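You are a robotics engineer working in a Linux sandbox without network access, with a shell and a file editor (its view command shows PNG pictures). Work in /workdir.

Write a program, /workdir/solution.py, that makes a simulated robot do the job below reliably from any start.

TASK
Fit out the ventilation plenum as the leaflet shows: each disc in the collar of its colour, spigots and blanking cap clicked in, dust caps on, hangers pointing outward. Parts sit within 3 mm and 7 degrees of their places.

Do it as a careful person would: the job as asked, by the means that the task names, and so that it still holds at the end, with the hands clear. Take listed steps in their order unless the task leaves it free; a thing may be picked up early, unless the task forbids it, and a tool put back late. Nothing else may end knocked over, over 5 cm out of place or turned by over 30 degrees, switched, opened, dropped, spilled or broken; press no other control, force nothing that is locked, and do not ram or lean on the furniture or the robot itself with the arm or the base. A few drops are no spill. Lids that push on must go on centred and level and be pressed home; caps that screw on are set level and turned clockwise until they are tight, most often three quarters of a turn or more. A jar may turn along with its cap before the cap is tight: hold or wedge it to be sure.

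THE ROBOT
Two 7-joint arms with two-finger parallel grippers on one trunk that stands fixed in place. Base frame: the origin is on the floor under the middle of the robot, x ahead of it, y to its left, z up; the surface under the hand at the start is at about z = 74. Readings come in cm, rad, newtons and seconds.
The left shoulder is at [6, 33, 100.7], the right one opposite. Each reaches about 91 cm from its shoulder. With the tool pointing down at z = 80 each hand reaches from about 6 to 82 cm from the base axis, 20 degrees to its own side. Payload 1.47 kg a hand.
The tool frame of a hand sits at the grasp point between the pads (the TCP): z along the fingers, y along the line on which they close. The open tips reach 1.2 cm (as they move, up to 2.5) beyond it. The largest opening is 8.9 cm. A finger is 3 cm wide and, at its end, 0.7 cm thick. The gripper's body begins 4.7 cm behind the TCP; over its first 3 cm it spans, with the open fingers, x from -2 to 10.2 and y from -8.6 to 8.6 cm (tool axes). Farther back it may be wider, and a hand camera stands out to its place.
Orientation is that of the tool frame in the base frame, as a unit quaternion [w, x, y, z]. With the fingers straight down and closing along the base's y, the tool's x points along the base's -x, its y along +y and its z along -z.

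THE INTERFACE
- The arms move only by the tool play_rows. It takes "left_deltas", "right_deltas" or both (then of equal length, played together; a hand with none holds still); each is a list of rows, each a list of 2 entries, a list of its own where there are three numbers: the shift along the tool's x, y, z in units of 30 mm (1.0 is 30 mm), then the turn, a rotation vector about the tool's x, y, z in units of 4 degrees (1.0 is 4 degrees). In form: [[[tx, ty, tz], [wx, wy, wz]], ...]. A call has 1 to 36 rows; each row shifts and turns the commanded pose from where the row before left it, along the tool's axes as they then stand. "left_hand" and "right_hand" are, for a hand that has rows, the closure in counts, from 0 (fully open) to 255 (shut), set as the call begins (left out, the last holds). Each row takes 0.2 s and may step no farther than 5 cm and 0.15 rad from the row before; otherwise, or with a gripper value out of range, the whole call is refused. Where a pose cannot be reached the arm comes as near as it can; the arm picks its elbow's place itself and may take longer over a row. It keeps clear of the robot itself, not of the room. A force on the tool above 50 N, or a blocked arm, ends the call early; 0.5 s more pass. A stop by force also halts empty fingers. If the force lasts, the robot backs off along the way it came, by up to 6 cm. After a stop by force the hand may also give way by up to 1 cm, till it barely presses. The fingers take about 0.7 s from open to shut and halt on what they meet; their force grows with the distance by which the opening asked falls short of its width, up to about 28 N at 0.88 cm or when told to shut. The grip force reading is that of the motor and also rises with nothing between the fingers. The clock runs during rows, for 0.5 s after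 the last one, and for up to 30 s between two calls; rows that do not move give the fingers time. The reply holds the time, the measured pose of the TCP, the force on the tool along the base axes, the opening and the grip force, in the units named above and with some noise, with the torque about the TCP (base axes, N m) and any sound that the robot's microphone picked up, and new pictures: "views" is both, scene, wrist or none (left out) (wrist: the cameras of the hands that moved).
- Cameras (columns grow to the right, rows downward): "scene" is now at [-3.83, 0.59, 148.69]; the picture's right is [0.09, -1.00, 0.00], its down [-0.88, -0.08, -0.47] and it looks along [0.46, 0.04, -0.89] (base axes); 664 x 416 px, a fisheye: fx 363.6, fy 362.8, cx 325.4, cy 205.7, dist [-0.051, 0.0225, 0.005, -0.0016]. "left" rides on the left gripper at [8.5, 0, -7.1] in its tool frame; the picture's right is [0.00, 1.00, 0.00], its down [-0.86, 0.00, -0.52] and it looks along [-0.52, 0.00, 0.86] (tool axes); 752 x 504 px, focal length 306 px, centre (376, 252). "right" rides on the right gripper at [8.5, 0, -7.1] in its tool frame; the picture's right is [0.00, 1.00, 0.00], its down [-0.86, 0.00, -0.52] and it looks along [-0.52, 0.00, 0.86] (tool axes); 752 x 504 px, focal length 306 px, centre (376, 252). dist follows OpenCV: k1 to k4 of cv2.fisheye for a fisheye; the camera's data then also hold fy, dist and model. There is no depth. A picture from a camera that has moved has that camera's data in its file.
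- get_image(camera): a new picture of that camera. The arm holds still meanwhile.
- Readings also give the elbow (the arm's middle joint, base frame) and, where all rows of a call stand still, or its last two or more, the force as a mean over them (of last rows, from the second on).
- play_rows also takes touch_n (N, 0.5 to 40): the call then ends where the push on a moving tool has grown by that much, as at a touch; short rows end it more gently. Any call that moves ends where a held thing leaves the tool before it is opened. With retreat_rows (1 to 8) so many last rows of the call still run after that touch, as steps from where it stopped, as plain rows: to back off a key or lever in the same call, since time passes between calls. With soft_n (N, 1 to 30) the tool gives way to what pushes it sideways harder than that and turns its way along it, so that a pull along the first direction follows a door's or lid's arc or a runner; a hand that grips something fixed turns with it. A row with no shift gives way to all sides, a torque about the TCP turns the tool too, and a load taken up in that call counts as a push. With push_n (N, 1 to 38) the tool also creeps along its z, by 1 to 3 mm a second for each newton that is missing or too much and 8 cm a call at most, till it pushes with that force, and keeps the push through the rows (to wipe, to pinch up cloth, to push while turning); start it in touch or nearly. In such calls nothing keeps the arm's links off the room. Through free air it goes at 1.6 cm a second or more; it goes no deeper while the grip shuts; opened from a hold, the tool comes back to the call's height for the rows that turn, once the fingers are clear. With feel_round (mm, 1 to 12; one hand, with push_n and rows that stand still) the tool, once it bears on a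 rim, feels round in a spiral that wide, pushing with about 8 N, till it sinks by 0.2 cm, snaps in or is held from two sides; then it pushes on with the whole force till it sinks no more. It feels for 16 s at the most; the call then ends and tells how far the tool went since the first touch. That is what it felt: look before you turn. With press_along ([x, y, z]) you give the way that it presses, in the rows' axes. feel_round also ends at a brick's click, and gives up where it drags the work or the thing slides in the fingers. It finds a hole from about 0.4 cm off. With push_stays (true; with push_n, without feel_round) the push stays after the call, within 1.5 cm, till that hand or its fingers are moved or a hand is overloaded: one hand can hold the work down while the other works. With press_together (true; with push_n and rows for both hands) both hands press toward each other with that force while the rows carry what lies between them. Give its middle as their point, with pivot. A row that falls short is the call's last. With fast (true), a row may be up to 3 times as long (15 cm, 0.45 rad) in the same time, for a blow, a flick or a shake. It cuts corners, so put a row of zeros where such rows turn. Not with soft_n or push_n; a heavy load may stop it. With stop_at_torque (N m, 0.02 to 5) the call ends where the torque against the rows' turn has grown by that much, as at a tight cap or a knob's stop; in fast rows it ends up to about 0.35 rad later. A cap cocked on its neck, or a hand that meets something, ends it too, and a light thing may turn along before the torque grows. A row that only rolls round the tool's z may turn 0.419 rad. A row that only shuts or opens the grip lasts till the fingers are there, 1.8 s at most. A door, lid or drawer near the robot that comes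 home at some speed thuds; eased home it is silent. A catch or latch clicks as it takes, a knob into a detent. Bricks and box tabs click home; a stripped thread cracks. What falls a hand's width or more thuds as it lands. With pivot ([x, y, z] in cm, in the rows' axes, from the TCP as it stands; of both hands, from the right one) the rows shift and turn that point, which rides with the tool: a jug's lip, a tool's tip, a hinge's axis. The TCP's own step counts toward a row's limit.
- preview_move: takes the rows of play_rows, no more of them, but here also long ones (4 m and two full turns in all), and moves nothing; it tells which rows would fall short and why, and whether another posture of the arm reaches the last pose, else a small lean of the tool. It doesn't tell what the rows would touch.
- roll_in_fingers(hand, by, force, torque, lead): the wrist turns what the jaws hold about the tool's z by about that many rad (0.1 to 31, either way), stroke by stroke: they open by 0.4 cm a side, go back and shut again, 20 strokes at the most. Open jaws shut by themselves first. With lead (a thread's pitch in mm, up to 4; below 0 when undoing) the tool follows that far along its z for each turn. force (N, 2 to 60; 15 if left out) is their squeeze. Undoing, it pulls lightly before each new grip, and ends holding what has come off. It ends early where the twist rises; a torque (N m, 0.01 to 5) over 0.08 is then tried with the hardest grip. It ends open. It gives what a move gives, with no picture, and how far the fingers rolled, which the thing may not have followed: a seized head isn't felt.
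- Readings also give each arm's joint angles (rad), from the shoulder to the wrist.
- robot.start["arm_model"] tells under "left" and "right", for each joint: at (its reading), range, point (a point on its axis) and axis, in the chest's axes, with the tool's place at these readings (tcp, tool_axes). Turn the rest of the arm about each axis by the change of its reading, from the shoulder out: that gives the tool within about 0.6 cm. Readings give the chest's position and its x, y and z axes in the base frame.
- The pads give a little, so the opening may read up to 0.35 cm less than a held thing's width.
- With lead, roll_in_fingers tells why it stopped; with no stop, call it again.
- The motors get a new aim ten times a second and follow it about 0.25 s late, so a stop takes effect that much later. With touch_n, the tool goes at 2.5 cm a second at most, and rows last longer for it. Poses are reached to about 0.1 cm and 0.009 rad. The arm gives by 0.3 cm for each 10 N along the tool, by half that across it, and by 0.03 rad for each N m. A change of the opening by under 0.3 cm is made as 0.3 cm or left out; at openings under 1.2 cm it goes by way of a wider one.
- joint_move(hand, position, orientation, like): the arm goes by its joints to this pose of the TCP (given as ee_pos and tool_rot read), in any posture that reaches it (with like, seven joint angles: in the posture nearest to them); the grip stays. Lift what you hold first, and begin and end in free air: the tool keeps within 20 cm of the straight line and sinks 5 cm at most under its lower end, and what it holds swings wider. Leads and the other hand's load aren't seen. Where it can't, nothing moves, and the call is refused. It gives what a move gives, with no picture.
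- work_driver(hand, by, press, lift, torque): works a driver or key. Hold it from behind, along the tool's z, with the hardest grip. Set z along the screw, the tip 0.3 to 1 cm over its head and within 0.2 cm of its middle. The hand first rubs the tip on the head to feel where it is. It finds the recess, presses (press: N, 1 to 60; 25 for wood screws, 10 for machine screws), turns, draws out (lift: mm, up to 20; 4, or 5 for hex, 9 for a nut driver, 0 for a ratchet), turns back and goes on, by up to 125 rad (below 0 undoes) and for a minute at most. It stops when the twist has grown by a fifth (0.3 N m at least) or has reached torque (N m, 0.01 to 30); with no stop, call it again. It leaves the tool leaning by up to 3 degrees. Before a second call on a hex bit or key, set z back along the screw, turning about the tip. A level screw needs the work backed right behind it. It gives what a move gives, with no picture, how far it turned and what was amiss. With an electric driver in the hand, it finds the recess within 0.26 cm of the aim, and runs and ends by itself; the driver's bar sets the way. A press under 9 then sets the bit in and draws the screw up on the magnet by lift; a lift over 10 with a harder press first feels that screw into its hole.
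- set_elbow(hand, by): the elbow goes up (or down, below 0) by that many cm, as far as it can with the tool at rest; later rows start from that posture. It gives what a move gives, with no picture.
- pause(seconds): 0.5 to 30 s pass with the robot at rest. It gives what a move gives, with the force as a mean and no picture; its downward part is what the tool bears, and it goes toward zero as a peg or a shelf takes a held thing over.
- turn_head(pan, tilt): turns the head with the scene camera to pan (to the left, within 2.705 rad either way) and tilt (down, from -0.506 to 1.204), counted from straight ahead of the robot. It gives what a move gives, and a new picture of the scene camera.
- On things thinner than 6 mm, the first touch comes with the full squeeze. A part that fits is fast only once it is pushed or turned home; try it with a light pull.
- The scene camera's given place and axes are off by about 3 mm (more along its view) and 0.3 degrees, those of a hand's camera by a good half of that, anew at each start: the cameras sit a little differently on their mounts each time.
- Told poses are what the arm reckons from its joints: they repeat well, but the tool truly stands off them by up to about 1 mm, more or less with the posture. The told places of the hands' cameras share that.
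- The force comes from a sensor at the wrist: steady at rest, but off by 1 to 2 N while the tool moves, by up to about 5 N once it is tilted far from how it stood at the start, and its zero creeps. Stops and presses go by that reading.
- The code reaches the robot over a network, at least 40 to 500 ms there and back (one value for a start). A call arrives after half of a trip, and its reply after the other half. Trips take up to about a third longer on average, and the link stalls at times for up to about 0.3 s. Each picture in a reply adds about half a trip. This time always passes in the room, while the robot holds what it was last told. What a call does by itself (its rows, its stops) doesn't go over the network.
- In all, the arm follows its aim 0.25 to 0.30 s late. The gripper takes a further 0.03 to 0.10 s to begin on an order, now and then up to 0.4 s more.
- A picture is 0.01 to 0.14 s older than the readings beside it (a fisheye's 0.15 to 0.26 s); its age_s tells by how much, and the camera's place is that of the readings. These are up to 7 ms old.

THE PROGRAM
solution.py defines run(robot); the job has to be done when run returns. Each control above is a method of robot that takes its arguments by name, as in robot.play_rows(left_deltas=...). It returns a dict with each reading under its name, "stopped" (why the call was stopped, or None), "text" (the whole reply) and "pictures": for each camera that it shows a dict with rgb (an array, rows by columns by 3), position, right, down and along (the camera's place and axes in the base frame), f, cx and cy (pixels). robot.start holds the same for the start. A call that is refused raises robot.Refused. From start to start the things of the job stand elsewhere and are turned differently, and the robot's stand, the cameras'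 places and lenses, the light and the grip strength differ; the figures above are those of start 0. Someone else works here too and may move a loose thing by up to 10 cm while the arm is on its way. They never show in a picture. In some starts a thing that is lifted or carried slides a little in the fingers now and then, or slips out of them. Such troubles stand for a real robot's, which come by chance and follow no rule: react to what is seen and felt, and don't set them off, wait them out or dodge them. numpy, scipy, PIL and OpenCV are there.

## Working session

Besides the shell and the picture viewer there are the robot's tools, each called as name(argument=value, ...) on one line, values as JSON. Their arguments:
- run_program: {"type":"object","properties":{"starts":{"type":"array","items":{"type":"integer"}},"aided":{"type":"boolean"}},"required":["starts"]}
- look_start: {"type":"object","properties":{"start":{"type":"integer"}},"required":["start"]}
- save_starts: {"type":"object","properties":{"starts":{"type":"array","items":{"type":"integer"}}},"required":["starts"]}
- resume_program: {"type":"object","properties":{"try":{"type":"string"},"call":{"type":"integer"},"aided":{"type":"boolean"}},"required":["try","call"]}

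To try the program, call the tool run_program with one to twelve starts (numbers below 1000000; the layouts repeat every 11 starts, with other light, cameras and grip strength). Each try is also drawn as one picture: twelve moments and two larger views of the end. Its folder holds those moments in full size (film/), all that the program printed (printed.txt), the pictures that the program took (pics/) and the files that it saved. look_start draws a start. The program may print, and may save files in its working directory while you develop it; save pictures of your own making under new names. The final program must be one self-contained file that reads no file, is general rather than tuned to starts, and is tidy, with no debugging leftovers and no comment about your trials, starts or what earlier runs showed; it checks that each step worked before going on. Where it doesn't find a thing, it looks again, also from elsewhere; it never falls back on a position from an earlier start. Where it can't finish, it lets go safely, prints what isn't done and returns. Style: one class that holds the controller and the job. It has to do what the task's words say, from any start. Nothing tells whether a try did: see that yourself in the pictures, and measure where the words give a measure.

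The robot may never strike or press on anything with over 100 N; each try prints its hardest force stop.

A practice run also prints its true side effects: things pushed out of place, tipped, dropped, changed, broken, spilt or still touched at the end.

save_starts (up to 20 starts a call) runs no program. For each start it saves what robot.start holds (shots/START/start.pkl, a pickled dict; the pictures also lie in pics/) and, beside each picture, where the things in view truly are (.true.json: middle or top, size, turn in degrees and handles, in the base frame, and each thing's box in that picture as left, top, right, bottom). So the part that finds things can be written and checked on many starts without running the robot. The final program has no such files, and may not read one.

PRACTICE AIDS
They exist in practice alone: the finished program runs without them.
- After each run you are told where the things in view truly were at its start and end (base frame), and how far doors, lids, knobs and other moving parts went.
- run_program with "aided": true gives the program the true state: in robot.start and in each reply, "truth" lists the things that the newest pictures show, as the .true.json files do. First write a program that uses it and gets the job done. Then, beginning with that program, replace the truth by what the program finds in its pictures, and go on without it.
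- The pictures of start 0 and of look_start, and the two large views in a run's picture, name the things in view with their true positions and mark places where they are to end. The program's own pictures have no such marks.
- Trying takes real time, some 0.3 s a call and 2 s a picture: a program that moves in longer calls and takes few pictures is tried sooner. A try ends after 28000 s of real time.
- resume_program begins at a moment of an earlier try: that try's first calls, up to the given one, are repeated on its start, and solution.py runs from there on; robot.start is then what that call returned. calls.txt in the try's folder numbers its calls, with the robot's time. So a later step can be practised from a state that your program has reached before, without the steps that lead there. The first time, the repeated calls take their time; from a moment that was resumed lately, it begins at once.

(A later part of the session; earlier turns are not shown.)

```bash
cd /workdir; cat dbg.py lib.py ed.py sm.py tplan.py; ls runs runs/009_start1
```

```text
# ======== development only
import pickle, time, os, traceback, resource
np.set_printoptions(precision=2, suppress=True, linewidth=200)
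RESUME = None
def yaw_of(T): return math.degrees(math.atan2(T[1, 0], T[0, 0]))
def fmt(T): return f"({T[0,3]:.2f},{T[1,3]:.2f},{T[2,3]:.2f} y{yaw_of(T):.0f} t{tilt_of(T):.1f})"
def brief(x):
    if isinstance(x, np.ndarray): return fmt(x) if x.shape == (4, 4) else str(np.round(x, 2)) if x.size < 8 else f'arr{x.shape}'
    if isinstance(x, Record):
        if hasattr(x, 'moves'): return f'drag({x.cost:.1f} {x.hand} {fmt(x.source.pose)} -> {fmt(x.moves[-1] @ x.source.pose)})'
        if hasattr(x, 'cost'): return f"plan({x.cost:.1f}" + (f" {x.hand} {x.source.part.colour} {x.source.part.name} {fmt(x.source.pose)} -> {fmt(x.goal)} {'seat' if x.target.seat else 'VIA'} w{x.grip.width} lean {180-tilt_of(x.source.pose@x.grasp):.0f})" if hasattr(x, 'hand') else ')')
        if hasattr(x, 'name'): return f"{x.colour} {x.name} {fmt(x.pose)}"
        return 'rec'
    if isinstance(x, (list, tuple)): return f'[{len(x)}]'
    if isinstance(x, float): return f'{x:.2f}'
    return str(x)[:60]
_fit = fit
LOG = open('log.txt', 'w', buffering=1)
def fit(views, body, T, slack, *a, **k):
    Q, s = _fit(views, body, T, slack, *a, **k)
    if JOB.stack and JOB.stack[-1] not in ('take_stock', 'find_workplace'): JOB.log(f'fit {fmt(T)} -> {fmt(Q)} sup {s:.2f}')
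    return Q, s
class Debug(PlenumJob):
    n, stack, truth = 0, [], None
    def log(self, s): LOG.write(f"{self.n:4d} {self.state['time_s']:6.1f} {' ' * len(self.stack)}{s}\n")
    def call(self, control, **arguments):
        opts = ' '.join(f'{k}={brief(v)}' for k, v in arguments.items() if k not in ('fast', 'press_along', 'orientation', 'like', 'hand', 'position'))
        try: r = super().call(control, **arguments)
        except self.robot.Refused as x:
            self.log(f'. {control} {opts} REFUSED {x}'); raise
        self.n += 1
        extra = ' | '.join(l[:150] for l in r['text'].splitlines() if l.startswith(('heard', 'stopped', 'the ', 'row ')) or 'short' in l)
        if 'truth' in r and control == 'get_image': self.truth = r['truth']
        if control == 'get_image':
            pickle.dump(dict(n=self.n, hand=self.hand, tool=self.tool(), opening=self.reading('grip_width'), mounts=self.mounts, levels=self.bench_levels, truth=r.get('truth'), stack=list(self.stack),
                             pic={k: v for k, v in r['pictures'][arguments['camera']].items() if k != 'rgb'}, plenum=self.plenum and self.plenum.pose,
                             held=self.held and (self.held.part.name, self.held.in_hand), things=[(getattr(t, 'name', None), t.pose) for t in self.things()]), META); META.flush()
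        self.log(f". {control[:4]} {opts.replace('_deltas','')} > {self.hand[0]} {self.tool()[:3,3]} F{self.reading('contact_force')} w{self.reading('grip_width')}" + (f" q{np.round(self.reading('joint angles'),1)} e{np.round(self.reading('elbow'))}" if arguments.get('fast') else '') + f" {extra}")
        return r
    def true_of(self, name, T):
        body = list(KINDS[name].bodies.values())[0]; mid = body.middle if name != 'hanger' else np.array([1.5, 0, 4.25]); c = apply(T, mid)
        ts = [t for t in self.truth or [] if name in t['name']]
        if not ts: return ''
        t = min(ts, key=lambda t: np.linalg.norm(c - t['centre'])); per = KINDS[name].period
        return f"TRUE err {c - t['centre']} yaw {(yaw_of(T) - t['yaw'] + per / 2) % per - per / 2:.1f} tilt {tilt_of(T):.1f}/{t['tilt']}"
    def after(self, m, a, out):
        if m == 'locate': self.log(self.true_of(a[0].name, a[0].pose))
        if m == 'measure_held': self.log(f'in_hand {self.held.in_hand[:3,3]} ' + self.true_of(self.held.part.name, a[0].tool @ self.held.in_hand))
        if m == 'sits': self.log(self.true_of(a[0].name, a[0].pose))
        if m == 'take_stock': self.log('parts ' + '; '.join(brief(p) for p in self.parts))
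        if m == 'find_workplace': self.log('fixtures ' + ' '.join(fmt(f.pose) for f in self.fixtures))
        if m in ('find_workplace', 'insert', 'set_down'):
            def strip(p): return p and Record(name=p.name, colour=p.colour, pose=p.pose)
            pickle.dump(dict(n=self.n, arms=self.arms, mounts=self.mounts, hand=self.hand, bench=np.packbits(self.bench), levels=self.bench_levels, fixtures=self.fixtures, parts=[strip(p) for p in self.parts],
                             seats=[Record(**{**vars(s), 'part': strip(s.part)}) for s in self.seats]), open(f'state_{self.n}.pkl', 'wb'))
    def find_workplace(self):
        if not RESUME: return super().find_workplace()
        D = pickle.load(open(RESUME, 'rb'))
        def dress(p): return p and Record(**vars(p), kind=KINDS[p.name], body=KINDS[p.name].bodies[p.colour])
        self.n, self.arms, self.mounts, self.hand, self.bench_levels, self.fixtures = (D[k] for k in ('n', 'arms', 'mounts', 'hand', 'levels', 'fixtures'))
        self.bench = np.unpackbits(D['bench']).reshape(MAP_SIZE) > 0; self.plenum = self.fixtures[0]; self.parts = [dress(p) for p in D['parts']]; self.seats = D['seats']
        for s in self.seats: s.part = dress(s.part)
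def wrap(m):
    f = getattr(Debug, m)
    def g(self, *a, **k):
        if m == 'measure_held': self.log('prior ' + self.true_of(self.held.part.name, a[0].tool @ self.held.in_hand).replace('TRUE', 'SLIDE'))
        self.log(f"{m}({', '.join(map(brief, a))})"); self.stack.append(m); t0 = time.process_time()
        try: out = f(self, *a, **k)
        except Exception as x:
            self.stack.pop(); self.log(f'!! {m}: {x!r}'); raise
        self.stack.pop(); dt = time.process_time() - t0
        if out is not None and not isinstance(out, list) or dt > 3: self.log(f'= {m}: {brief(out)} cpu {dt:.1f}')
        self.after(m, a, out)
        return out
    setattr(Debug, m, g)
for m in '''park find_workplace take_stock look_around search_bench plan locate pick measure_held let_go set_down put_aside line_up enter is_fast insert sits do_step
 drag recover inspect review reseat free_hand'''.split():
    if hasattr(Debug, m): wrap(m)
def run(robot):
    global JOB, META
    META = open('meta.pkl', 'wb'); JOB = Debug(robot)
    try: JOB.run()
    except Exception: print(traceback.format_exc()[-1500:])
    print('t', JOB.state['time_s'], 'calls', JOB.n, 'cpu', round(time.process_time()), 'MB', resource.getrusage(0).ru_maxrss // 1024)
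import glob,pickle,os,time,sys
exec(''.join(open(f).read() for f in sorted(glob.glob('/workdir/src/*.py'))))
np.set_printoptions(precision=2,suppress=True,linewidth=200)
def q2T(p,q):
    q=np.array(q,float);q/=np.linalg.norm(q);s=np.linalg.norm(q[1:]);return pose(p,q[1:]/max(s,1e-12)*2*math.atan2(s,q[0]))
def load(f,hand=None,mount=np.eye(4)):
    D=pickle.load(open(f,'rb'));st=D['st']
    hand=hand or min(('left','right'),key=lambda h:abs(np.linalg.norm(np.array(st[h+'_ee_pos'])-D['pic']['position'])-11.08))
    v=develop(D['pic'],hand,q2T(st[hand+'_ee_pos'],st[hand+'_tool_rot']),st[hand+'_grip_width'],mount);v.rgb=D['pic']['rgb'];v.truth=D.get('truth');return v
def draw(v,items,c=None,w=400,h=400,S=3,others=(),mask=False):
    c=project(v,apply(items[0][1],items[0][0].middle)) if c is None else np.array(c)
    rgb=v.rgb.copy()
    if mask: rgb[~v.free,2]=120
    M=np.array([[S,0,w/2-c[0]*S],[0,S,h/2-c[1]*S]]);im=cv2.warpAffine(rgb,M,(w,h),flags=cv2.INTER_CUBIC)
    for b,T in items:
        t=edge_terms(v,b,T,others,1.5)
        for u,s in zip(project(v,t.points),t.support):
            q=np.int32(np.round(M@[u[0],u[1],1]))
            if 0<=q[0]<w-1 and 0<=q[1]<h-1: im[q[1]:q[1]+2,q[0]:q[0]+2]=(0,255,255) if s>.4 else (255,0,255)
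    return im
def sheet(f,ims,cols):
    ims=list(ims)+[ims[0]*0]*(-len(ims)%cols)
    cv2.imwrite(f,np.vstack([np.hstack(ims[i:i+cols]) for i in range(0,len(ims),cols)])[:,:,::-1])
def yaw(T): return math.degrees(math.atan2(T[1,0],T[0,0]))
def truth_pose(t):
    n=t['name'];b=DISC if 'disc' in n else DUST_CAP if 'dust' in n else BLANKING_CAP if 'black' in n else SPIGOT if 'spig' in n else HANGER
    R=spin('z',t['yaw'])@spin('y',t['tilt']);return b,pose(t['centre'])@R@pose(-(b.middle if b is not HANGER else np.array([1.5,0,4.25])))
def metas(d):
    out=[];f=open(d+'/meta.pkl','rb')
    while True:
        try: out.append(dict(pickle.load(f),i=len(out)))
        except EOFError: return out
def mview(d,m):
    import json
    f=min(glob.glob(f"{d}/pics/*_{m['hand']}.json"),key=lambda f:np.abs(np.array(json.load(open(f))['position'])-m['pic']['position']).sum()*100+abs(int(os.path.basename(f).split('_')[0])-m['n'])*.01)[:-4]+'png'
    pic=dict(m['pic'],rgb=cv2.imread(f)[:,:,::-1].copy());v=develop(pic,m['hand'],m['tool'],m['opening'],m['mounts'][m['hand']]);v.rgb=pic['rgb'];v.truth=m['truth']
    if m['hand'] in m['levels']: sort_colours(v,m['levels'][m['hand']])
    return v
def topview(v,T,r=3.2,S=50):
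    g=(grid(np.arange(2*r*S),np.arange(2*r*S))/S-r)[:,::-1];P=apply(T,np.column_stack([g[:,0],-g[:,1],np.zeros(len(g))]));n=int(2*r*S)
    return cv2.remap(v.rgb,project(v,P).reshape(n,n,2).astype(np.float32),None,cv2.INTER_CUBIC)
def sub(f,a,b,n=1):
    s=open(f).read();assert s.count(a)>=1,(f,a);assert n==0 or s.count(a)==1,('many',f,a);open(f,'w').write(s.replace(a,b))
def between(f,a,b,new):
    s=open(f).read();i=s.index(a);j=s.index(b,i) if b else len(s);open(f,'w').write(s[:i]+new+s[j:])
H,S,V,M,A,J=['src/'+n for n in ('00_head.py','10_shapes.py','20_vision.py','30_maps.py','40_arm.py','50_job.py')]
import sys,re
for d in sys.argv[1:]:
    print('==',d);line=''
    for l in open(d+'/log.txt'):
        s=l[12:].strip();n=l[:4].strip()
        if s.startswith('pick('):
            print(line);m=re.search(r'plan\((\S+) (\w)\w+ (\w+ [\w ]+?) \((\S+?),(\S+?),.*-> \((\S+?),(\S+?),.*\) (\w+) w(\S+) lean (\d+)',s);g=m.groups();line=f"{n} {g[1]} {g[2]} c{g[0]} ({float(g[3]):.0f},{float(g[4]):.0f}) {g[7] if g[7]=='VIA' else ''} L{g[9]}"
        elif s.startswith('fit'): line+=' s'+s.split('sup ')[1][1:]
        elif s.startswith('drag('): print(line);line=n+' '+s[:110]
        elif 'SLIDE err' in s:
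            m=re.search(r'err \[(.*)\] yaw (\S+) tilt (\S+)',s);e=[round(float(x)*10,1) for x in m.group(1).split()];line+=f" prior{e}".replace(', ',',') if 2.5<max(map(abs,e))<40 else ''
        elif 'TRUE err' in s:
            m=re.search(r'TRUE err \[(.*)\] yaw (\S+) tilt (\S+)',s);e=[round(float(x)*10) for x in m.group(1).split()];line+='' if max(map(abs,e))>40 else f" {'H' if 'in_hand' in s else 'E'}{e}".replace(', ',',')+(f'y{m.group(2)}' if 'spig' not in line else '')+(f't{m.group(3)}' if m.group(3) not in('0.0/0',) else '')
        elif s.startswith('!!'): line+=' '+s[:90]
        elif 'feel_round' in s: line+=' FEEL'+(re.search(r'touch: (\[.*?\])',s) or [0,''])[1]
        elif 'push_n=3' in s: line+=' P'+('!' if 'snap' in s else '?')
        elif s.startswith(('look_around','search_bench','put_aside','is_fast','recover','= is_fast')): line+=' '+s[:30]
        elif 'limit at' in s or 'REFUSED' in s or 'blocked' in s: line+=' <<'+s[-100:]+'>>'
    print(line)
from lib import *
# offline: survey from saved pictures, then plan the whole job with instant moves
class R: pass
def world(k):
    f=f'/workdir/w{k}.pkl';st=pickle.load(open(f'shots/{k}/start.pkl','rb'));r=R();r.start=st;J=PlenumJob(r)
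    if not os.path.exists(f):
        vs=[load(f) for f in sorted(glob.glob(f'runs/005_start{k}/s_*.pkl'))]+[J.view_from(st['pictures'][h],h) for h in SIDES]
        for h in SIDES:
            b=bench_level([v for v in vs if v.hand==h])
            for v in vs:
                if v.hand==h: sort_colours(v,b)
        T,m=calibrate(vs,find_plenum(vs),J.mounts);T[2,3]=74;J.plenum=Record(body=PLENUM,pose=T);J.bench=find_bench(vs,T);L=find_leaflet(vs,J.bench,J.plenum)
        J.fixtures=[J.plenum,Record(body=LEAFLET_ROOM,pose=L)];rack=find_things(vs,RACK_KIND,'wood',grown(J.bench,-3),74,J.fixtures)[0];J.fixtures.append(Record(body=RACK,pose=rack[0]))
        cols=collar_colours(vs,T);J.list_seats(cols);J.take_stock(vs,J.bench);print(k,len(J.parts),'rack',rack[1])
        pickle.dump((T,J.bench,L,rack[0],cols,[(p.name,p.colour,p.pose) for p in J.parts]),open(f,'wb'));J=PlenumJob(r)
    T,J.bench,L,rack,cols,parts=pickle.load(open(f,'rb'));J.plenum=Record(body=PLENUM,pose=T);J.fixtures=[J.plenum,Record(body=LEAFLET_ROOM,pose=L),Record(body=RACK,pose=rack)];J.list_seats(cols)
    J.parts=[Record(name=n,colour=c,kind=KINDS[n],body=KINDS[n].bodies[c],pose=P) for n,c,P in parts]
    for h,s in SIDES.items(): J.state[h+'_ee_pos']=[31,38*s,111];J.state[h+'_tool_rot']=quaternion_of(spin('z',180)@DOWN)
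    return J
if __name__=='__main__':
  for k in map(int,sys.argv[1:]):
    J=world(k);t0=time.time();out=[]
    for name in KINDS:
        for i in range(12):
            seats=[s for s in J.seats if s.name==name and not s.part]
            if not seats or not any(p.name==name for p in J.parts): break
            try: p=J.plan(seats)
            except RuntimeError: out.append(f'NOPLAN {name} {[q.pose[:3,3] for q in J.parts if q.name==name]}');break
            if p.grip is STRADDLE:
                part=p.source.part;m0=middle_of(part);part.pose=laid_flat(part.kind,part.body,p.moves[-1]@part.pose,74);J.hand=p.hand
                out.append(f"DRAG {p.hand[0]} {p.cost:.1f} {m0[:2]}->{middle_of(part)[:2]} turn {yaw(p.moves[-1]):.0f} lean {180-tilt_of(part.pose@p.grasp):.0f} cpu {time.time()-t0:.0f}");continue
            part=p.source.part;J.hand=p.hand;lean=180-tilt_of(part.pose@p.grasp);lean2=180-tilt_of(p.goal@p.grasp)
            if p.cost>2.5 or not p.target.seat or name=='hanger': out.append(f"{part.name[:4]} {p.hand[0]} {p.cost:.1f} ({part.pose[0,3]:.0f},{part.pose[1,3]:.0f}) {lean:.0f}/{lean2:.0f}"+('' if p.target.seat else f' VIA {p.goal[:2,3]} w{p.grip.width}'))
            part.pose=p.goal
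            if p.target.seat: p.target.seat.part=part;J.parts=[q for q in J.parts if q is not part]
    print(k,round(time.time()-t0),'s:',' | '.join(out))
runs:
002_start1
003_start0
004_start0
005_start0
005_start1
005_start10
005_start2
005_start3
005_start4
005_start5
005_start6
005_start7
005_start8
005_start9
006_start0
007_start4
007_start5
008_start4
009_start1
009_start10
009_start2
009_start3
009_start6
009_start9

runs/009_start1:
calls.txt
film
film.png
log.txt
meta.pkl
pics
printed.txt
solution.py
state_142.pkl
state_155.pkl
state_170.pkl
state_183.pkl
state_210.pkl
state_223.pkl
state_239.pkl
state_253.pkl
state_267.pkl
state_281.pkl
state_295.pkl
state_30.pkl
state_309.pkl
state_322.pkl
state_337.pkl
state_352.pkl
state_368.pkl
state_44.pkl
state_55.pkl
```

```bash
cd /workdir; grep -n "left the fingers" runs/009_start2/log.txt | head; awk 'NR>=60 && NR<=175' runs/009_start2/log.txt | cut -c1-230
```

```text
108:  64  124.6   !! line_up: RuntimeError('the part left the fingers')
109:  64  124.6  !! insert: RuntimeError('the part left the fingers')
  40   79.9   . play right=[3] > r [ 74.35 -11.42  92.94] F[0.0, 0.0, -0.3] w4.03 q[ 0.2  1.1  0.2  0.4 -0.   1.5  0.9] e[ 34. -27. 109.] right hand out of reach, approached as far as the arm can: row 2 (row 2: the arm is stretche
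  41   81.3   . play right=[6] right_hand=0 > r [ 74.21 -11.56  93.43] F[0.0, -0.1, 0.2] w8.87 q[ 0.2  1.1  0.2  0.4 -0.   1.6  0.9] e[ 34. -27. 108.] right hand out of reach, approached as far as the arm can: row 1 (row 1: the ar
  42   81.3   . get_ camera=right > r [ 74.21 -11.56  93.43] F[0.0, -0.1, 0.2] w8.87 
  43   82.5   . play right=[2] > r [ 74.09 -11.56  93.9 ] F[0.0, -0.3, 0.2] w8.87 q[ 0.2  1.1  0.2  0.5 -0.   1.5  0.9] e[ 34. -27. 109.] right hand out of reach, approached as far as the arm can: row 1 (row 1: the arm is stretche
  44   83.4   . play right=[7] right_hand=0 > r [ 73.99 -11.56  94.52] F[0.1, 0.0, 0.3] w8.87 q[ 0.2  1.1  0.2  0.4 -0.   1.6  0.9] e[ 34. -26. 108.] right hand out of reach, approached as far as the arm can: row 1 (row 1: the arm
  45   83.4   . get_ camera=right > r [ 73.99 -11.56  94.52] F[0.1, 0.0, 0.3] w8.87 
  46   84.4   . play right=[2] > r [ 73.9  -11.71  94.95] F[-0.1, -0.2, 0.4] w8.87 q[ 0.2  1.1  0.2  0.4 -0.   1.6  0.9] e[ 34. -26. 109.] right hand out of reach, approached as far as the arm can: row 1 (row 1: the arm is stretch
  47   85.3   . play right=[12] right_hand=0 > r [ 73.79 -11.67  95.36] F[0.0, 0.0, 0.2] w8.87 q[ 0.2  1.1  0.2  0.4 -0.   1.6  0.9] e[ 34. -26. 109.] right hand out of reach, approached as far as the arm can: row 1 (row 1: the ar
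  48   85.3   . get_ camera=right > r [ 73.79 -11.67  95.36] F[0.0, 0.0, 0.2] w8.87 
  48   85.3   take_stock([3], arr(600, 370))
  48   85.3   parts purple disc (49.72,19.70,73.99 y17 t0.0); yellow disc (69.42,33.76,73.94 y0 t0.0); blue disc (64.31,19.32,74.02 y43 t0.0); green disc (55.82,-41.63,73.98 y-0 t0.0); red dust cap (44.53,-5.28,74.00 y132 t0.0); r
  48   85.3  plan([2])
  48   85.3  = plan: plan(6.1 right grey hanger (70.98,-16.50,74.20 y68 t71.3) -> (47.01,11.69,74.20 y150 t71.3) VIA w4.0 lean 4) cpu 2.7
  48   85.3  pick(plan(6.1 right grey hanger (70.98,-16.50,74.20 y68 t71.3) -> (47.01,11.69,74.20 y150 t71.3) VIA w4.0 lean 4))
  49   92.4   . play right=[9] right_hand=99 > r [ 73.56 -10.9   94.85] F[0.0, -0.3, 0.3] w5.39 q[ 0.2  1.1  0.2  0.5 -0.   1.5  1.4] e[ 33. -26. 110.] right hand out of reach, approached as far as the arm can: row 3 (row 3: the a
  49   92.4   locate(grey hanger (70.98,-16.50,74.20 y68 t71.3))
  50   92.4    . get_ camera=right > r [ 73.56 -10.9   94.85] F[0.0, -0.3, 0.3] w5.39 
  50   92.4    fit (70.98,-16.30,74.20 y68 t71.3) -> (70.95,-16.21,73.64 y83 t69.7) sup 0.72
  50   92.4    fit (70.90,-16.26,74.20 y68 t71.3) -> (70.99,-16.46,74.21 y69 t71.3) sup 0.70
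  50   92.4   TRUE err [-0.16 -0.26 -0.05] yaw 0.5 tilt 71.3/71
  51   94.1   . play right=[8] > r [ 73.6  -10.23  94.36] F[0.0, -0.2, 0.4] w5.39 q[0.3 1.1 0.1 0.4 0.  1.6 1.7] e[ 34. -25. 109.] right hand out of reach, approached as far as the arm can: row 3 (row 3: the arm is stretched; shor
  52  101.9   . play right=[36] touch_n=6 > r [73.93 -9.19 78.56] F[0.2, 0.0, 0.3] w5.39 
  53  102.9   . play right=[1] touch_n=6 > r [73.96 -9.11 78.21] F[-0.2, -0.2, 0.5] w5.39 
  54  104.5   . play right=[1] right_hand=254 > r [73.9  -9.14 78.1 ] F[0.2, -0.1, 0.3] w4.0 
  54  104.5  = pick: plan(4.6 right grey hanger (70.99,-16.46,74.21 y69 t71.3) -> (47.01,11.69,74.20 y150 t71.3) VIA w4.0 lean 4) cpu 0.2
  54  104.5  set_down((47.01,11.69,74.20 y150 t71.3))
  55  107.8   . play right=[13] > r [40.23 15.56 82.05] F[0.0, -0.2, -0.5] w4.0 q[ 0.7  0.6  0.3  1.7 -0.2  0.9  1.6] e[ 21. -19. 122.] 
  56  110.8   . play right=[12] touch_n=4 > r [40.14 15.56 78.08] F[-0.2, 0.2, 0.5] w4.0 stopped in row 12 (right hand): the force on the tool changed by as much as was asked; the commanded pose now lies on the row's line, as far 
  56  110.8   let_go()
  57  111.8    . play right=[1] right_hand=99 > r [40.15 15.55 78.08] F[0.1, -0.1, 0.4] w5.45 
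  58  113.1    . play right=[3] > r [40.07 15.55 88.17] F[0.1, -0.2, 0.2] w5.45 q[ 0.6  0.5  0.4  1.6 -0.1  1.   1.6] e[ 20. -20. 124.] 
  58  113.1   = let_go: grey hanger (46.95,11.59,74.21 y150 t71.4) cpu 0.0
  58  113.1  plan([2])
  58  113.1  = plan: plan(1.3 right grey hanger (47.01,11.69,74.20 y150 t71.3) -> (57.51,-14.89,76.96 y-90 t0.0) seat w4.0 lean 34) cpu 0.1
  58  113.1  pick(plan(1.3 right grey hanger (47.01,11.69,74.20 y150 t71.3) -> (57.51,-14.89,76.96 y-90 t0.0) seat w4.0 lean 34))
  59  114.8   . play right=[5] right_hand=99 > r [38.14 16.86 86.3 ] F[0.2, -0.2, 0.3] w5.45 q[ 1.1  0.6  0.2  1.6 -0.7  1.2  2.1] e[ 15. -14. 122.] 
  59  114.8   locate(grey hanger (47.01,11.69,74.20 y150 t71.3))
  60  114.8    . get_ camera=right > r [38.14 16.86 86.3 ] F[0.2, -0.2, 0.3] w5.45 
  60  114.8    fit (46.71,11.59,74.20 y150 t71.3) -> (46.64,11.67,74.11 y156 t69.7) sup 0.48
  60  114.8    fit (46.74,11.67,74.20 y151 t71.3) -> (46.64,11.66,74.20 y150 t71.3) sup 0.57
  60  114.8   TRUE err [-0.06 -0.08 -0.06] yaw -0.0 tilt 71.3/71
  61  116.5   . play right=[4] > r [39.62 15.68 82.08] F[0.2, -0.1, 0.3] w5.45 q[ 1.1  0.6  0.1  1.6 -0.8  1.1  2.1] e[ 16. -14. 121.] 
  62  119.6   . play right=[12] touch_n=6 > r [39.65 15.6  77.01] F[0.3, -0.2, 0.2] w5.45 
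  63  121.4   . play right=[1] right_hand=254 > r [39.65 15.6  77.04] F[0.0, -0.1, 0.6] w4.0 
  63  121.4  = pick: plan(1.1 right grey hanger (46.64,11.66,74.20 y150 t71.3) -> (57.51,-14.89,76.96 y-90 t0.0) seat w4.0 lean 34) cpu 0.2
  63  121.4  insert(grey hanger (57.51,-14.89,76.96 y-90 t0.0), (57.51,-14.89,76.96 y-90 t0.0))
  63  121.4   line_up((57.51,-14.89,76.96 y-90 t0.0))
  64  124.6    . play right=[14] > r [54.54 -9.55 93.62] F[0.3, 0.0, 0.3] w0.0 q[ 0.5  0.5  0.2  1.5 -0.6  1.5 -0.3] e[ 21. -23. 124.] heard: thud | stopped in row 12 (right hand): the held thing left the tool; the commanded pose 
  64  124.6   !! line_up: RuntimeError('the part left the fingers')
  64  124.6  !! insert: RuntimeError('the part left the fingers')
  64  124.6  look_around([54.54 -9.55 93.62])
  65  125.7   . play right=[2] > r [54.53 -9.53 97.36] F[0.2, -0.2, -0.3] w0.0 q[ 0.5  0.5  0.2  1.5 -0.6  1.6 -0.4] e[ 21. -23. 125.] 
  66  128.6   . play right=[11] right_hand=0 > r [ 57.11 -12.03  99.62] F[0.3, -0.1, 0.2] w8.87 q[ 0.5  0.2  0.   1.8 -0.3  1.1  1.4] e[ 16. -28. 128.] 
  67  128.6   . get_ camera=right > r [ 57.11 -12.03  99.62] F[0.3, -0.1, 0.2] w8.87 
  68  130.6   . play right=[6] right_hand=0 > r [57.71 -8.07 99.47] F[-0.1, -0.4, 0.1] w8.84 q[ 0.3  0.1  0.1  1.9 -0.   0.9  0. ] e[ 15. -29. 129.] 
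  69  130.6   . get_ camera=right > r [57.71 -8.07 99.47] F[-0.1, -0.4, 0.1] w8.84 
  70  132.7   . play right=[6] right_hand=0 > r [54.18 -5.95 99.56] F[0.1, -0.6, 0.2] w8.87 q[ 0.2  0.2  0.3  1.8  0.2  1.1 -1.3] e[ 16. -30. 128.] 
  71  132.7   . get_ camera=right > r [54.18 -5.95 99.56] F[0.1, -0.6, 0.2] w8.87 
  71  132.7   take_stock([3], arr(600, 370))
  71  132.7   = take_stock: None cpu 3.6
  71  132.7   parts purple disc (49.72,19.70,73.99 y17 t0.0); yellow disc (69.42,33.76,73.94 y0 t0.0); blue disc (64.31,19.32,74.02 y43 t0.0); green disc (55.82,-41.63,73.98 y-0 t0.0); red dust cap (73.03,12.22,74.03 y30 t0.0); re
  71  132.7  = look_around: None cpu 3.8
  71  132.7  plan([2])
  71  132.7  = plan: drag(15.9 right (58.44,-22.42,74.23 y42 t71.3) -> (58.91,-26.78,74.23 y82 t71.3)) cpu 2.1
  71  132.7  drag(drag(15.9 right (58.44,-22.42,74.23 y42 t71.3) -> (58.91,-26.78,74.23 y82 t71.3)))
  72  142.0   . play right=[14] right_hand=139 > r [ 63.23 -19.21  88.46] F[0.0, -0.1, 0.4] w4.0 q[ 0.3  0.5 -0.1  1.7  0.3  1.   0.9] e[ 23. -29. 125.] 
  72  142.0   locate(grey hanger (58.44,-22.42,74.23 y42 t71.3))
  73  142.0    . get_ camera=right > r [ 63.23 -19.21  88.46] F[0.0, -0.1, 0.4] w4.0 
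  73  142.0    fit (58.54,-22.42,74.23 y42 t71.3) -> (58.25,-22.09,73.57 y46 t69.9) sup 0.66
  73  142.0    fit (58.45,-22.39,74.20 y42 t71.3) -> (58.36,-22.43,74.19 y42 t71.3) sup 0.62
  73  142.0   TRUE err [-0.28 -0.22 -0.06] yaw -0.1 tilt 71.3/71
  74  143.5   . play right=[3] > r [ 63.26 -18.52  83.54] F[0.3, 0.4, 0.8] w4.0 q[ 0.3  0.5 -0.1  1.7  0.3  0.9  0.8] e[ 25. -28. 123.] 
  75  146.9   . play right=[14] touch_n=3 > r [ 63.2  -18.5   78.42] F[-0.1, 0.0, 0.9] w4.0 stopped in row 14 (right hand): the force on the tool changed by as much as was asked; the commanded pose now lies on the row's line, as f
  76  150.4   . play right=[14] push_n=5 > r [ 60.14 -20.78  78.47] F[0.5, 0.9, 4.4] w4.03 
  77  151.6   . play right=[3] > r [ 60.07 -20.78  86.23] F[-0.1, 0.0, 0.1] w4.0 q[0.1 0.5 0.  1.7 0.2 1.1 0.2] e[ 24. -30. 125.] 
  77  151.6  look_around([ 59.54 -22.19  74.21])
  78  152.9   . play right=[3] > r [ 60.07 -20.7   96.75] F[0.1, 0.2, 0.0] w4.0 q[0.1 0.4 0.  1.6 0.1 1.3 0.3] e[ 21. -31. 126.] 
  79  155.2   . play right=[6] right_hand=0 > r [ 61.43 -25.22  99.56] F[0.1, 0.0, 0.3] w8.87 q[ 0.4  0.2 -0.1  1.7 -0.2  1.1  1.3] e[ 17. -30. 128.] 
  80  155.2   . get_ camera=right > r [ 61.43 -25.22  99.56] F[0.1, 0.0, 0.3] w8.87 
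  81  157.2   . play right=[6] right_hand=0 > r [ 63.03 -21.58  99.51] F[0.0, 0.0, -0.1] w8.87 q[ 0.2  0.2  0.   1.8 -0.   0.9 -0. ] e[ 16. -31. 129.] 
  82  157.2   . get_ camera=right > r [ 63.03 -21.58  99.51] F[0.0, 0.0, -0.1] w8.87 
  83  159.2   . play right=[6] right_hand=0 > r [ 60.1  -18.59  99.51] F[0.2, 0.1, -0.1] w8.87 q[ 0.   0.2  0.1  1.7  0.2  1.1 -1.3] e[ 18. -32. 128.] 
  84  159.2   . get_ camera=right > r [ 60.1  -18.59  99.51] F[0.2, 0.1, -0.1] w8.87 
  84  159.2   take_stock([3], arr(600, 370))
  84  159.2   parts purple disc (49.72,19.70,73.99 y17 t0.0); yellow disc (69.42,33.76,73.94 y0 t0.0); blue disc (64.31,19.32,74.02 y43 t0.0); green disc (55.82,-41.63,73.98 y-0 t0.0); red dust cap (73.03,12.22,74.03 y30 t0.0); re
  84  159.2  = look_around: None cpu 3.1
  84  159.2  plan([2])
  84  159.2  = plan: drag(9.7 right (58.61,-26.86,74.23 y75 t71.3) -> (56.61,-32.86,74.23 y75 t71.3)) cpu 1.9
  84  159.2  drag(drag(9.7 right (58.61,-26.86,74.23 y75 t71.3) -> (56.61,-32.86,74.23 y75 t71.3)))
  85  167.1   . play right=[11] right_hand=139 > r [ 60.02 -21.26  88.4 ] F[0.2, 0.1, 0.5] w4.09 q[ 0.2  0.3 -0.   1.9  0.1  0.9  0.4] e[ 20. -30. 127.] 
  85  167.1   locate(grey hanger (58.61,-26.86,74.23 y75 t71.3))
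  86  167.1    . get_ camera=right > r [ 60.02 -21.26  88.4 ] F[0.2, 0.1, 0.5] w4.09 
  86  167.1    fit (58.61,-26.76,74.23 y75 t71.3) -> (58.51,-26.80,74.08 y73 t70.0) sup 0.64
  86  167.1    fit (58.67,-26.74,74.20 y76 t71.3) -> (58.59,-26.82,74.20 y76 t71.3) sup 0.55
  86  167.1   TRUE err [-0.07 -0.26 -0.08] yaw -2.5 tilt 70.0/71
  87  168.7   . play right=[3] > r [ 60.13 -20.91  83.41] F[0.2, 0.2, 0.5] w4.09 q[0.2 0.4 0.  1.9 0.2 0.7 0.3] e[ 22. -30. 126.] 
  88  172.1   . play right=[14] touch_n=3 > r [ 60.07 -20.86  78.25] F[-0.4, -0.3, 0.8] w4.09 stopped in row 14 (right hand): the force on the tool changed by as much as was asked; the commanded pose now lies on the row's line, as
  89  176.0   . play right=[14] push_n=5 > r [ 58.15 -26.76  78.2 ] F[1.0, 1.3, 4.8] w4.09 
  90  177.3   . play right=[3] > r [ 58.   -26.84  85.91] F[-0.1, 0.1, 0.5] w4.03 q[ 0.1  0.3 -0.   2.   0.2  0.8  0.2] e[ 19. -32. 128.] 
  90  177.3  look_around([ 57.79 -28.39  74.21])
  91  178.6   . play right=[3] > r [ 58.08 -26.81  96.51] F[0.1, -0.2, 0.0] w4.03 q[ 0.1  0.1 -0.   1.9  0.2  1.1  0.3] e[ 15. -32. 129.] 
  92  180.5   . play right=[6] right_hand=0 > r [ 59.35 -31.53  99.57] F[0.1, -0.2, 0.2] w8.84 q[ 0.2  0.1 -0.1  1.8 -0.3  1.1  1.4] e[ 15. -32. 129.] 
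  93  180.5   . get_ camera=right > r [ 59.35 -31.53  99.57] F[0.1, -0.2, 0.2] w8.84 
  94  182.6   . play right=[6] right_hand=0 > r [ 61.31 -28.18  99.54] F[0.0, 0.0, 0.3] w8.84 q[ 0.1  0.1 -0.   1.9  0.   0.9 -0. ] e[ 14. -32. 129.] 
  95  182.6   . get_ camera=right > r [ 61.31 -28.18  99.54] F[0.0, 0.0, 0.3] w8.84 
  96  184.6   . play right=[6] right_hand=0 > r [ 58.71 -24.88  99.48] F[0.2, -0.2, 0.3] w8.84 q[ 0.   0.1  0.   1.8  0.3  1.1 -1.4] e[ 15. -33. 129.] 
  97  184.6   . get_ camera=right > r [ 58.71 -24.88  99.48] F[0.2, -0.2, 0.3] w8.84 
  97  184.6   take_stock([3], arr(600, 370))
  97  184.6   = take_stock: None cpu 3.7
  97  184.6   parts purple disc (49.72,19.70,73.99 y17 t0.0); yellow disc (69.42,33.76,73.94 y0 t0.0); blue disc (64.31,19.32,74.02 y43 t0.0); red dust cap (73.03,12.22,74.03 y30 t0.0); red dust cap (39.56,23.94,74.02 y45 t0.0); r
  97  184.6  = look_around: None cpu 3.9
  97  184.6  plan([2])
  97  184.6  = plan: plan(5.6 right grey hanger (56.75,-32.70,74.23 y74 t71.3) -> (47.62,-17.00,74.20 y180 t71.3) VIA w4.0 lean 4) cpu 0.8
  97  184.6  pick(plan(5.6 right grey hanger (56.75,-32.70,74.23 y74 t71.3) -> (47.62,-17.00,74.20 y180 t71.3) VIA w4.0 lean 4))
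  98  193.4   . play right=[17] right_hand=99 > r [ 57.88 -28.97  87.19] F[-0.1, 0.0, 0.5] w5.45 q[ 0.2  0.3 -0.1  2.   0.1  0.9  1.8] e[ 18. -31. 128.] 
  98  193.4   locate(grey hanger (56.75,-32.70,74.23 y74 t71.3))
```

View /workdir/runs/009_start2/film.png

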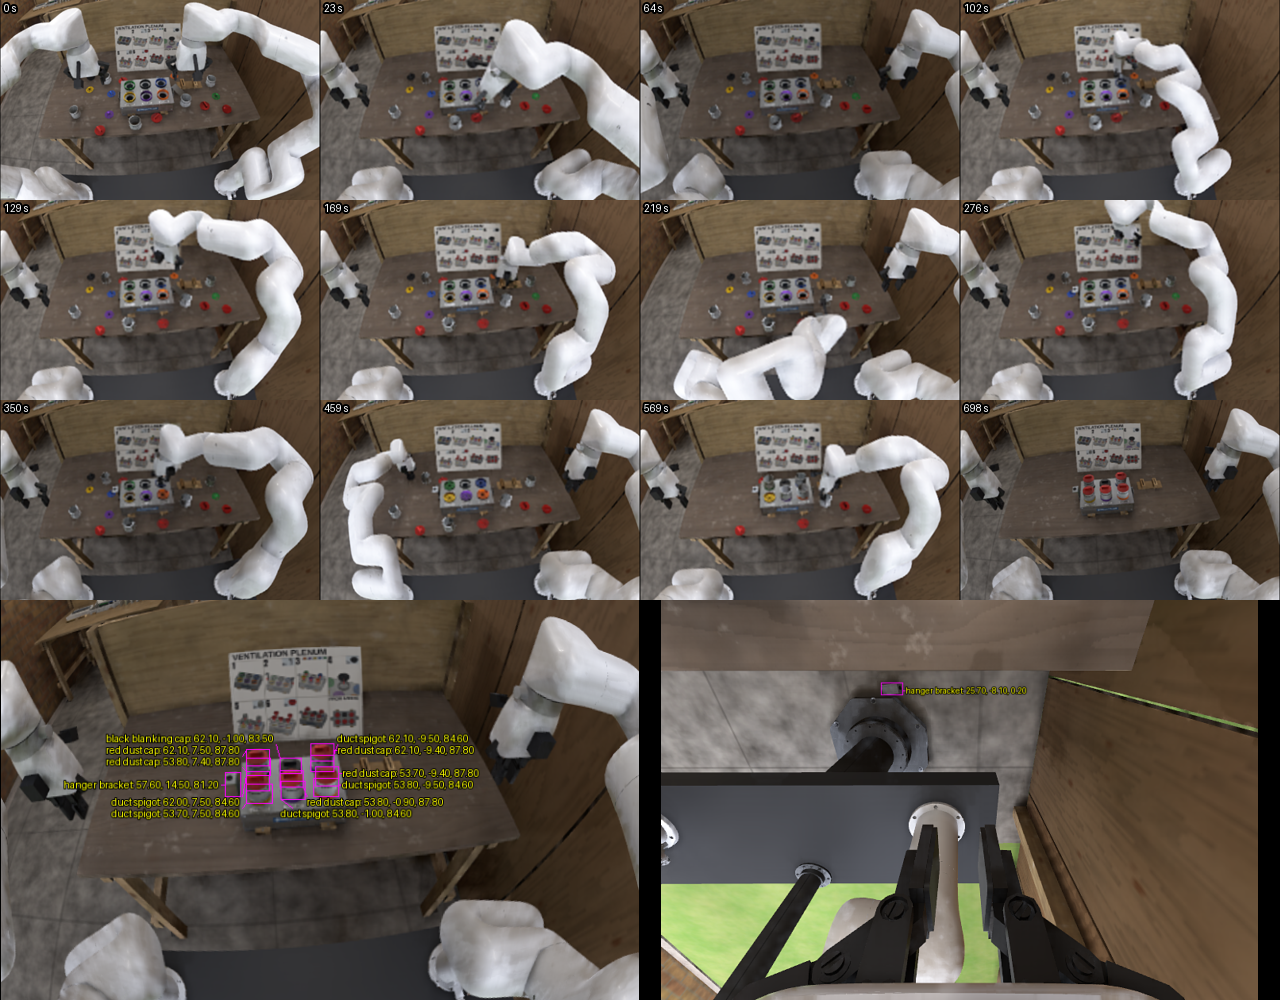

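```bash
cd /workdir; for d in runs/007* runs/009*; do grep -B6 -A1 "left the tool" $d/log.txt | cut -c1-420 | sed "s#^#$(basename $d) #" | grep -v "fit\|TRUE" ; done; sed -n 60,66p runs/009_start2/calls.txt | cut -c1-300; cat runs/009_start2/printed.txt | head -30; ls runs/009_start2/film runs/009_start2/pics | head -40
```

```text
007_start5  147  286.8   . play left=[3] > l [56.36 39.82 83.19] F[0.3, -0.2, 0.0] w2.12 q[ 0.   0.3 -0.2  2.1  0.1  0.8 -0.7] 
007_start5  148  290.1   . play left=[12] touch_n=6 > l [56.41 39.84 78.15] F[-0.1, 0.0, -0.2] w2.12 
007_start5  149  291.3   . play left=[1] left_hand=254 > l [56.41 39.83 78.13] F[0.0, 0.1, -0.5] w0.8 
007_start5  149  291.3  = pick: plan(0.1 left black blanking cap (56.38,39.83,74.02 y150 t0.0) -> (62.10,8.88,81.91 y90 t0.0) seat w0.8 lean 0) cpu 0.2
007_start5  149  291.3  insert(black blanking cap (62.10,8.88,81.91 y90 t0.0), (62.10,8.88,81.91 y90 t0.0))
007_start5  149  291.3   line_up((62.10,8.88,81.91 y90 t0.0))
007_start5  150  292.7    . play left=[10] > l [56.41 39.39 86.1 ] F[-0.5, 0.2, -0.5] w0.0 q[ 0.   0.3 -0.2  2.   0.1  0.9 -0.7] stopped in row 4 (left hand): the held thing left the tool; the commanded pose is now the measured one
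007_start5  150  292.7   !! line_up: RuntimeError('the part left the fingers')
009_start10  158  321.6   . play left=[4] > l [81.39 46.83 83.38] F[0.0, -0.2, -0.6] w2.12 q[-0.1  1.  -0.1  0.9 -0.1  0.9  0.7] e[ 34.  36. 111.] 
009_start10  159  324.9   . play left=[12] touch_n=6 > l [81.33 46.81 78.42] F[-0.2, -0.5, -0.8] w2.12 
009_start10  160  326.2   . play left=[1] left_hand=254 > l [81.34 46.81 78.44] F[-0.4, -0.3, -0.7] w0.81 
009_start10  160  326.2  = pick: plan(1.7 left black blanking cap (81.80,47.24,73.87 y43 t0.0) -> (66.98,-0.89,81.76 y-90 t0.0) seat w0.8 lean 20) cpu 0.2
009_start10  160  326.2  insert(black blanking cap (66.98,-0.89,81.76 y90 t0.0), (66.98,-0.89,81.76 y-90 t0.0))
009_start10  160  326.2   line_up((66.98,-0.89,81.76 y-90 t0.0))
009_start10  161  328.1    . play left=[14] > l [80.18 43.11 86.08] F[-0.1, -0.2, -1.1] w0.0 q[-0.1  0.9 -0.1  1.1 -0.1  0.9  0.5] e[ 32.  35. 114.] stopped in row 5 (left hand): the held thing left the tool; the commanded pose is now the measured one
009_start10  161  328.1   !! line_up: RuntimeError('the part left the fingers')
009_start10 --
009_start10  333  677.9   . play left=[3] > l [75.75 22.69 83.13] F[0.3, -0.6, -0.2] w2.09 q[ 0.1  1.   0.1  0.8 -0.1  1.3 -1.2] e[ 34.  30. 111.] 
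009_start10  334  681.1   . play left=[12] touch_n=6 > l [75.79 22.46 78.13] F[0.2, -0.7, -0.4] w2.09 
009_start10  335  682.4   . play left=[1] left_hand=254 > l [75.78 22.5  78.14] F[0.0, -0.4, -0.4] w0.81 
009_start10  335  682.4  = pick: plan(0.7 left red dust cap (75.73,22.59,73.85 y98 t0.0) -> (66.97,7.59,85.96 y90 t0.0) seat w0.8 lean 0) cpu 0.2
009_start10  335  682.4  insert(red dust cap (66.97,7.59,85.96 y90 t0.0), (66.97,7.59,85.96 y90 t0.0))
009_start10  335  682.4   line_up((66.97,7.59,85.96 y90 t0.0))
009_start10  336  684.3    . play left=[8] > l [74.72 20.68 88.74] F[0.3, -0.7, -0.2] w0.0 q[ 0.1  1.   0.2  0.8 -0.1  1.4 -1.2] e[ 33.  29. 113.] stopped in row 5 (left hand): the held thing left the tool; the commanded pose is now the measured one
009_start10  336  684.3   !! line_up: RuntimeError('the part left the fingers')
009_start2   61  116.5   . play right=[4] > r [39.62 15.68 82.08] F[0.2, -0.1, 0.3] w5.45 q[ 1.1  0.6  0.1  1.6 -0.8  1.1  2.1] e[ 16. -14. 121.] 
009_start2   62  119.6   . play right=[12] touch_n=6 > r [39.65 15.6  77.01] F[0.3, -0.2, 0.2] w5.45 
009_start2   63  121.4   . play right=[1] right_hand=254 > r [39.65 15.6  77.04] F[0.0, -0.1, 0.6] w4.0 
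009_start2   63  121.4  = pick: plan(1.1 right grey hanger (46.64,11.66,74.20 y150 t71.3) -> (57.51,-14.89,76.96 y-90 t0.0) seat w4.0 lean 34) cpu 0.2
009_start2   63  121.4  insert(grey hanger (57.51,-14.89,76.96 y-90 t0.0), (57.51,-14.89,76.96 y-90 t0.0))
009_start2   63  121.4   line_up((57.51,-14.89,76.96 y-90 t0.0))
009_start2   64  124.6    . play right=[14] > r [54.54 -9.55 93.62] F[0.3, 0.0, 0.3] w0.0 q[ 0.5  0.5  0.2  1.5 -0.6  1.5 -0.3] e[ 21. -23. 124.] heard: thud | stopped in row 12 (right hand): the held thing left the tool; the commanded pose is now the measured one
009_start2   64  124.6   !! line_up: RuntimeError('the part left the fingers')
60 114.9 s get_image
61 116.5 s play_rows
62 119.6 s play_rows
63 121.4 s play_rows
64 124.6 s play_rows
65 125.7 s play_rows
66 128.6 s play_rows
hanger: the part left the fingers
Not fitted: grey hanger
t 697.6 calls 396 cpu 84 MB 150
runs/009_start2/film:
00_0s.png
01_23s.png
02_64s.png
03_102s.png
04_129s.png
05_169s.png
06_219s.png
07_276s.png
08_350s.png
09_459s.png
10_569s.png
11_698s.png

runs/009_start2/pics:
000_left.json
000_left.png
000_right.json
000_right.png
000_scene.json
000_scene.png
006_left.json
006_left.png
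009_left.json
009_left.png
011_left.json
011_left.png
016_right.json
016_right.png
018_right.json
018_right.png
021_right.json
021_right.png
023_right.json
023_right.png
026_right.json
026_right.png
028_right.json
028_right.png
033_left.json
```

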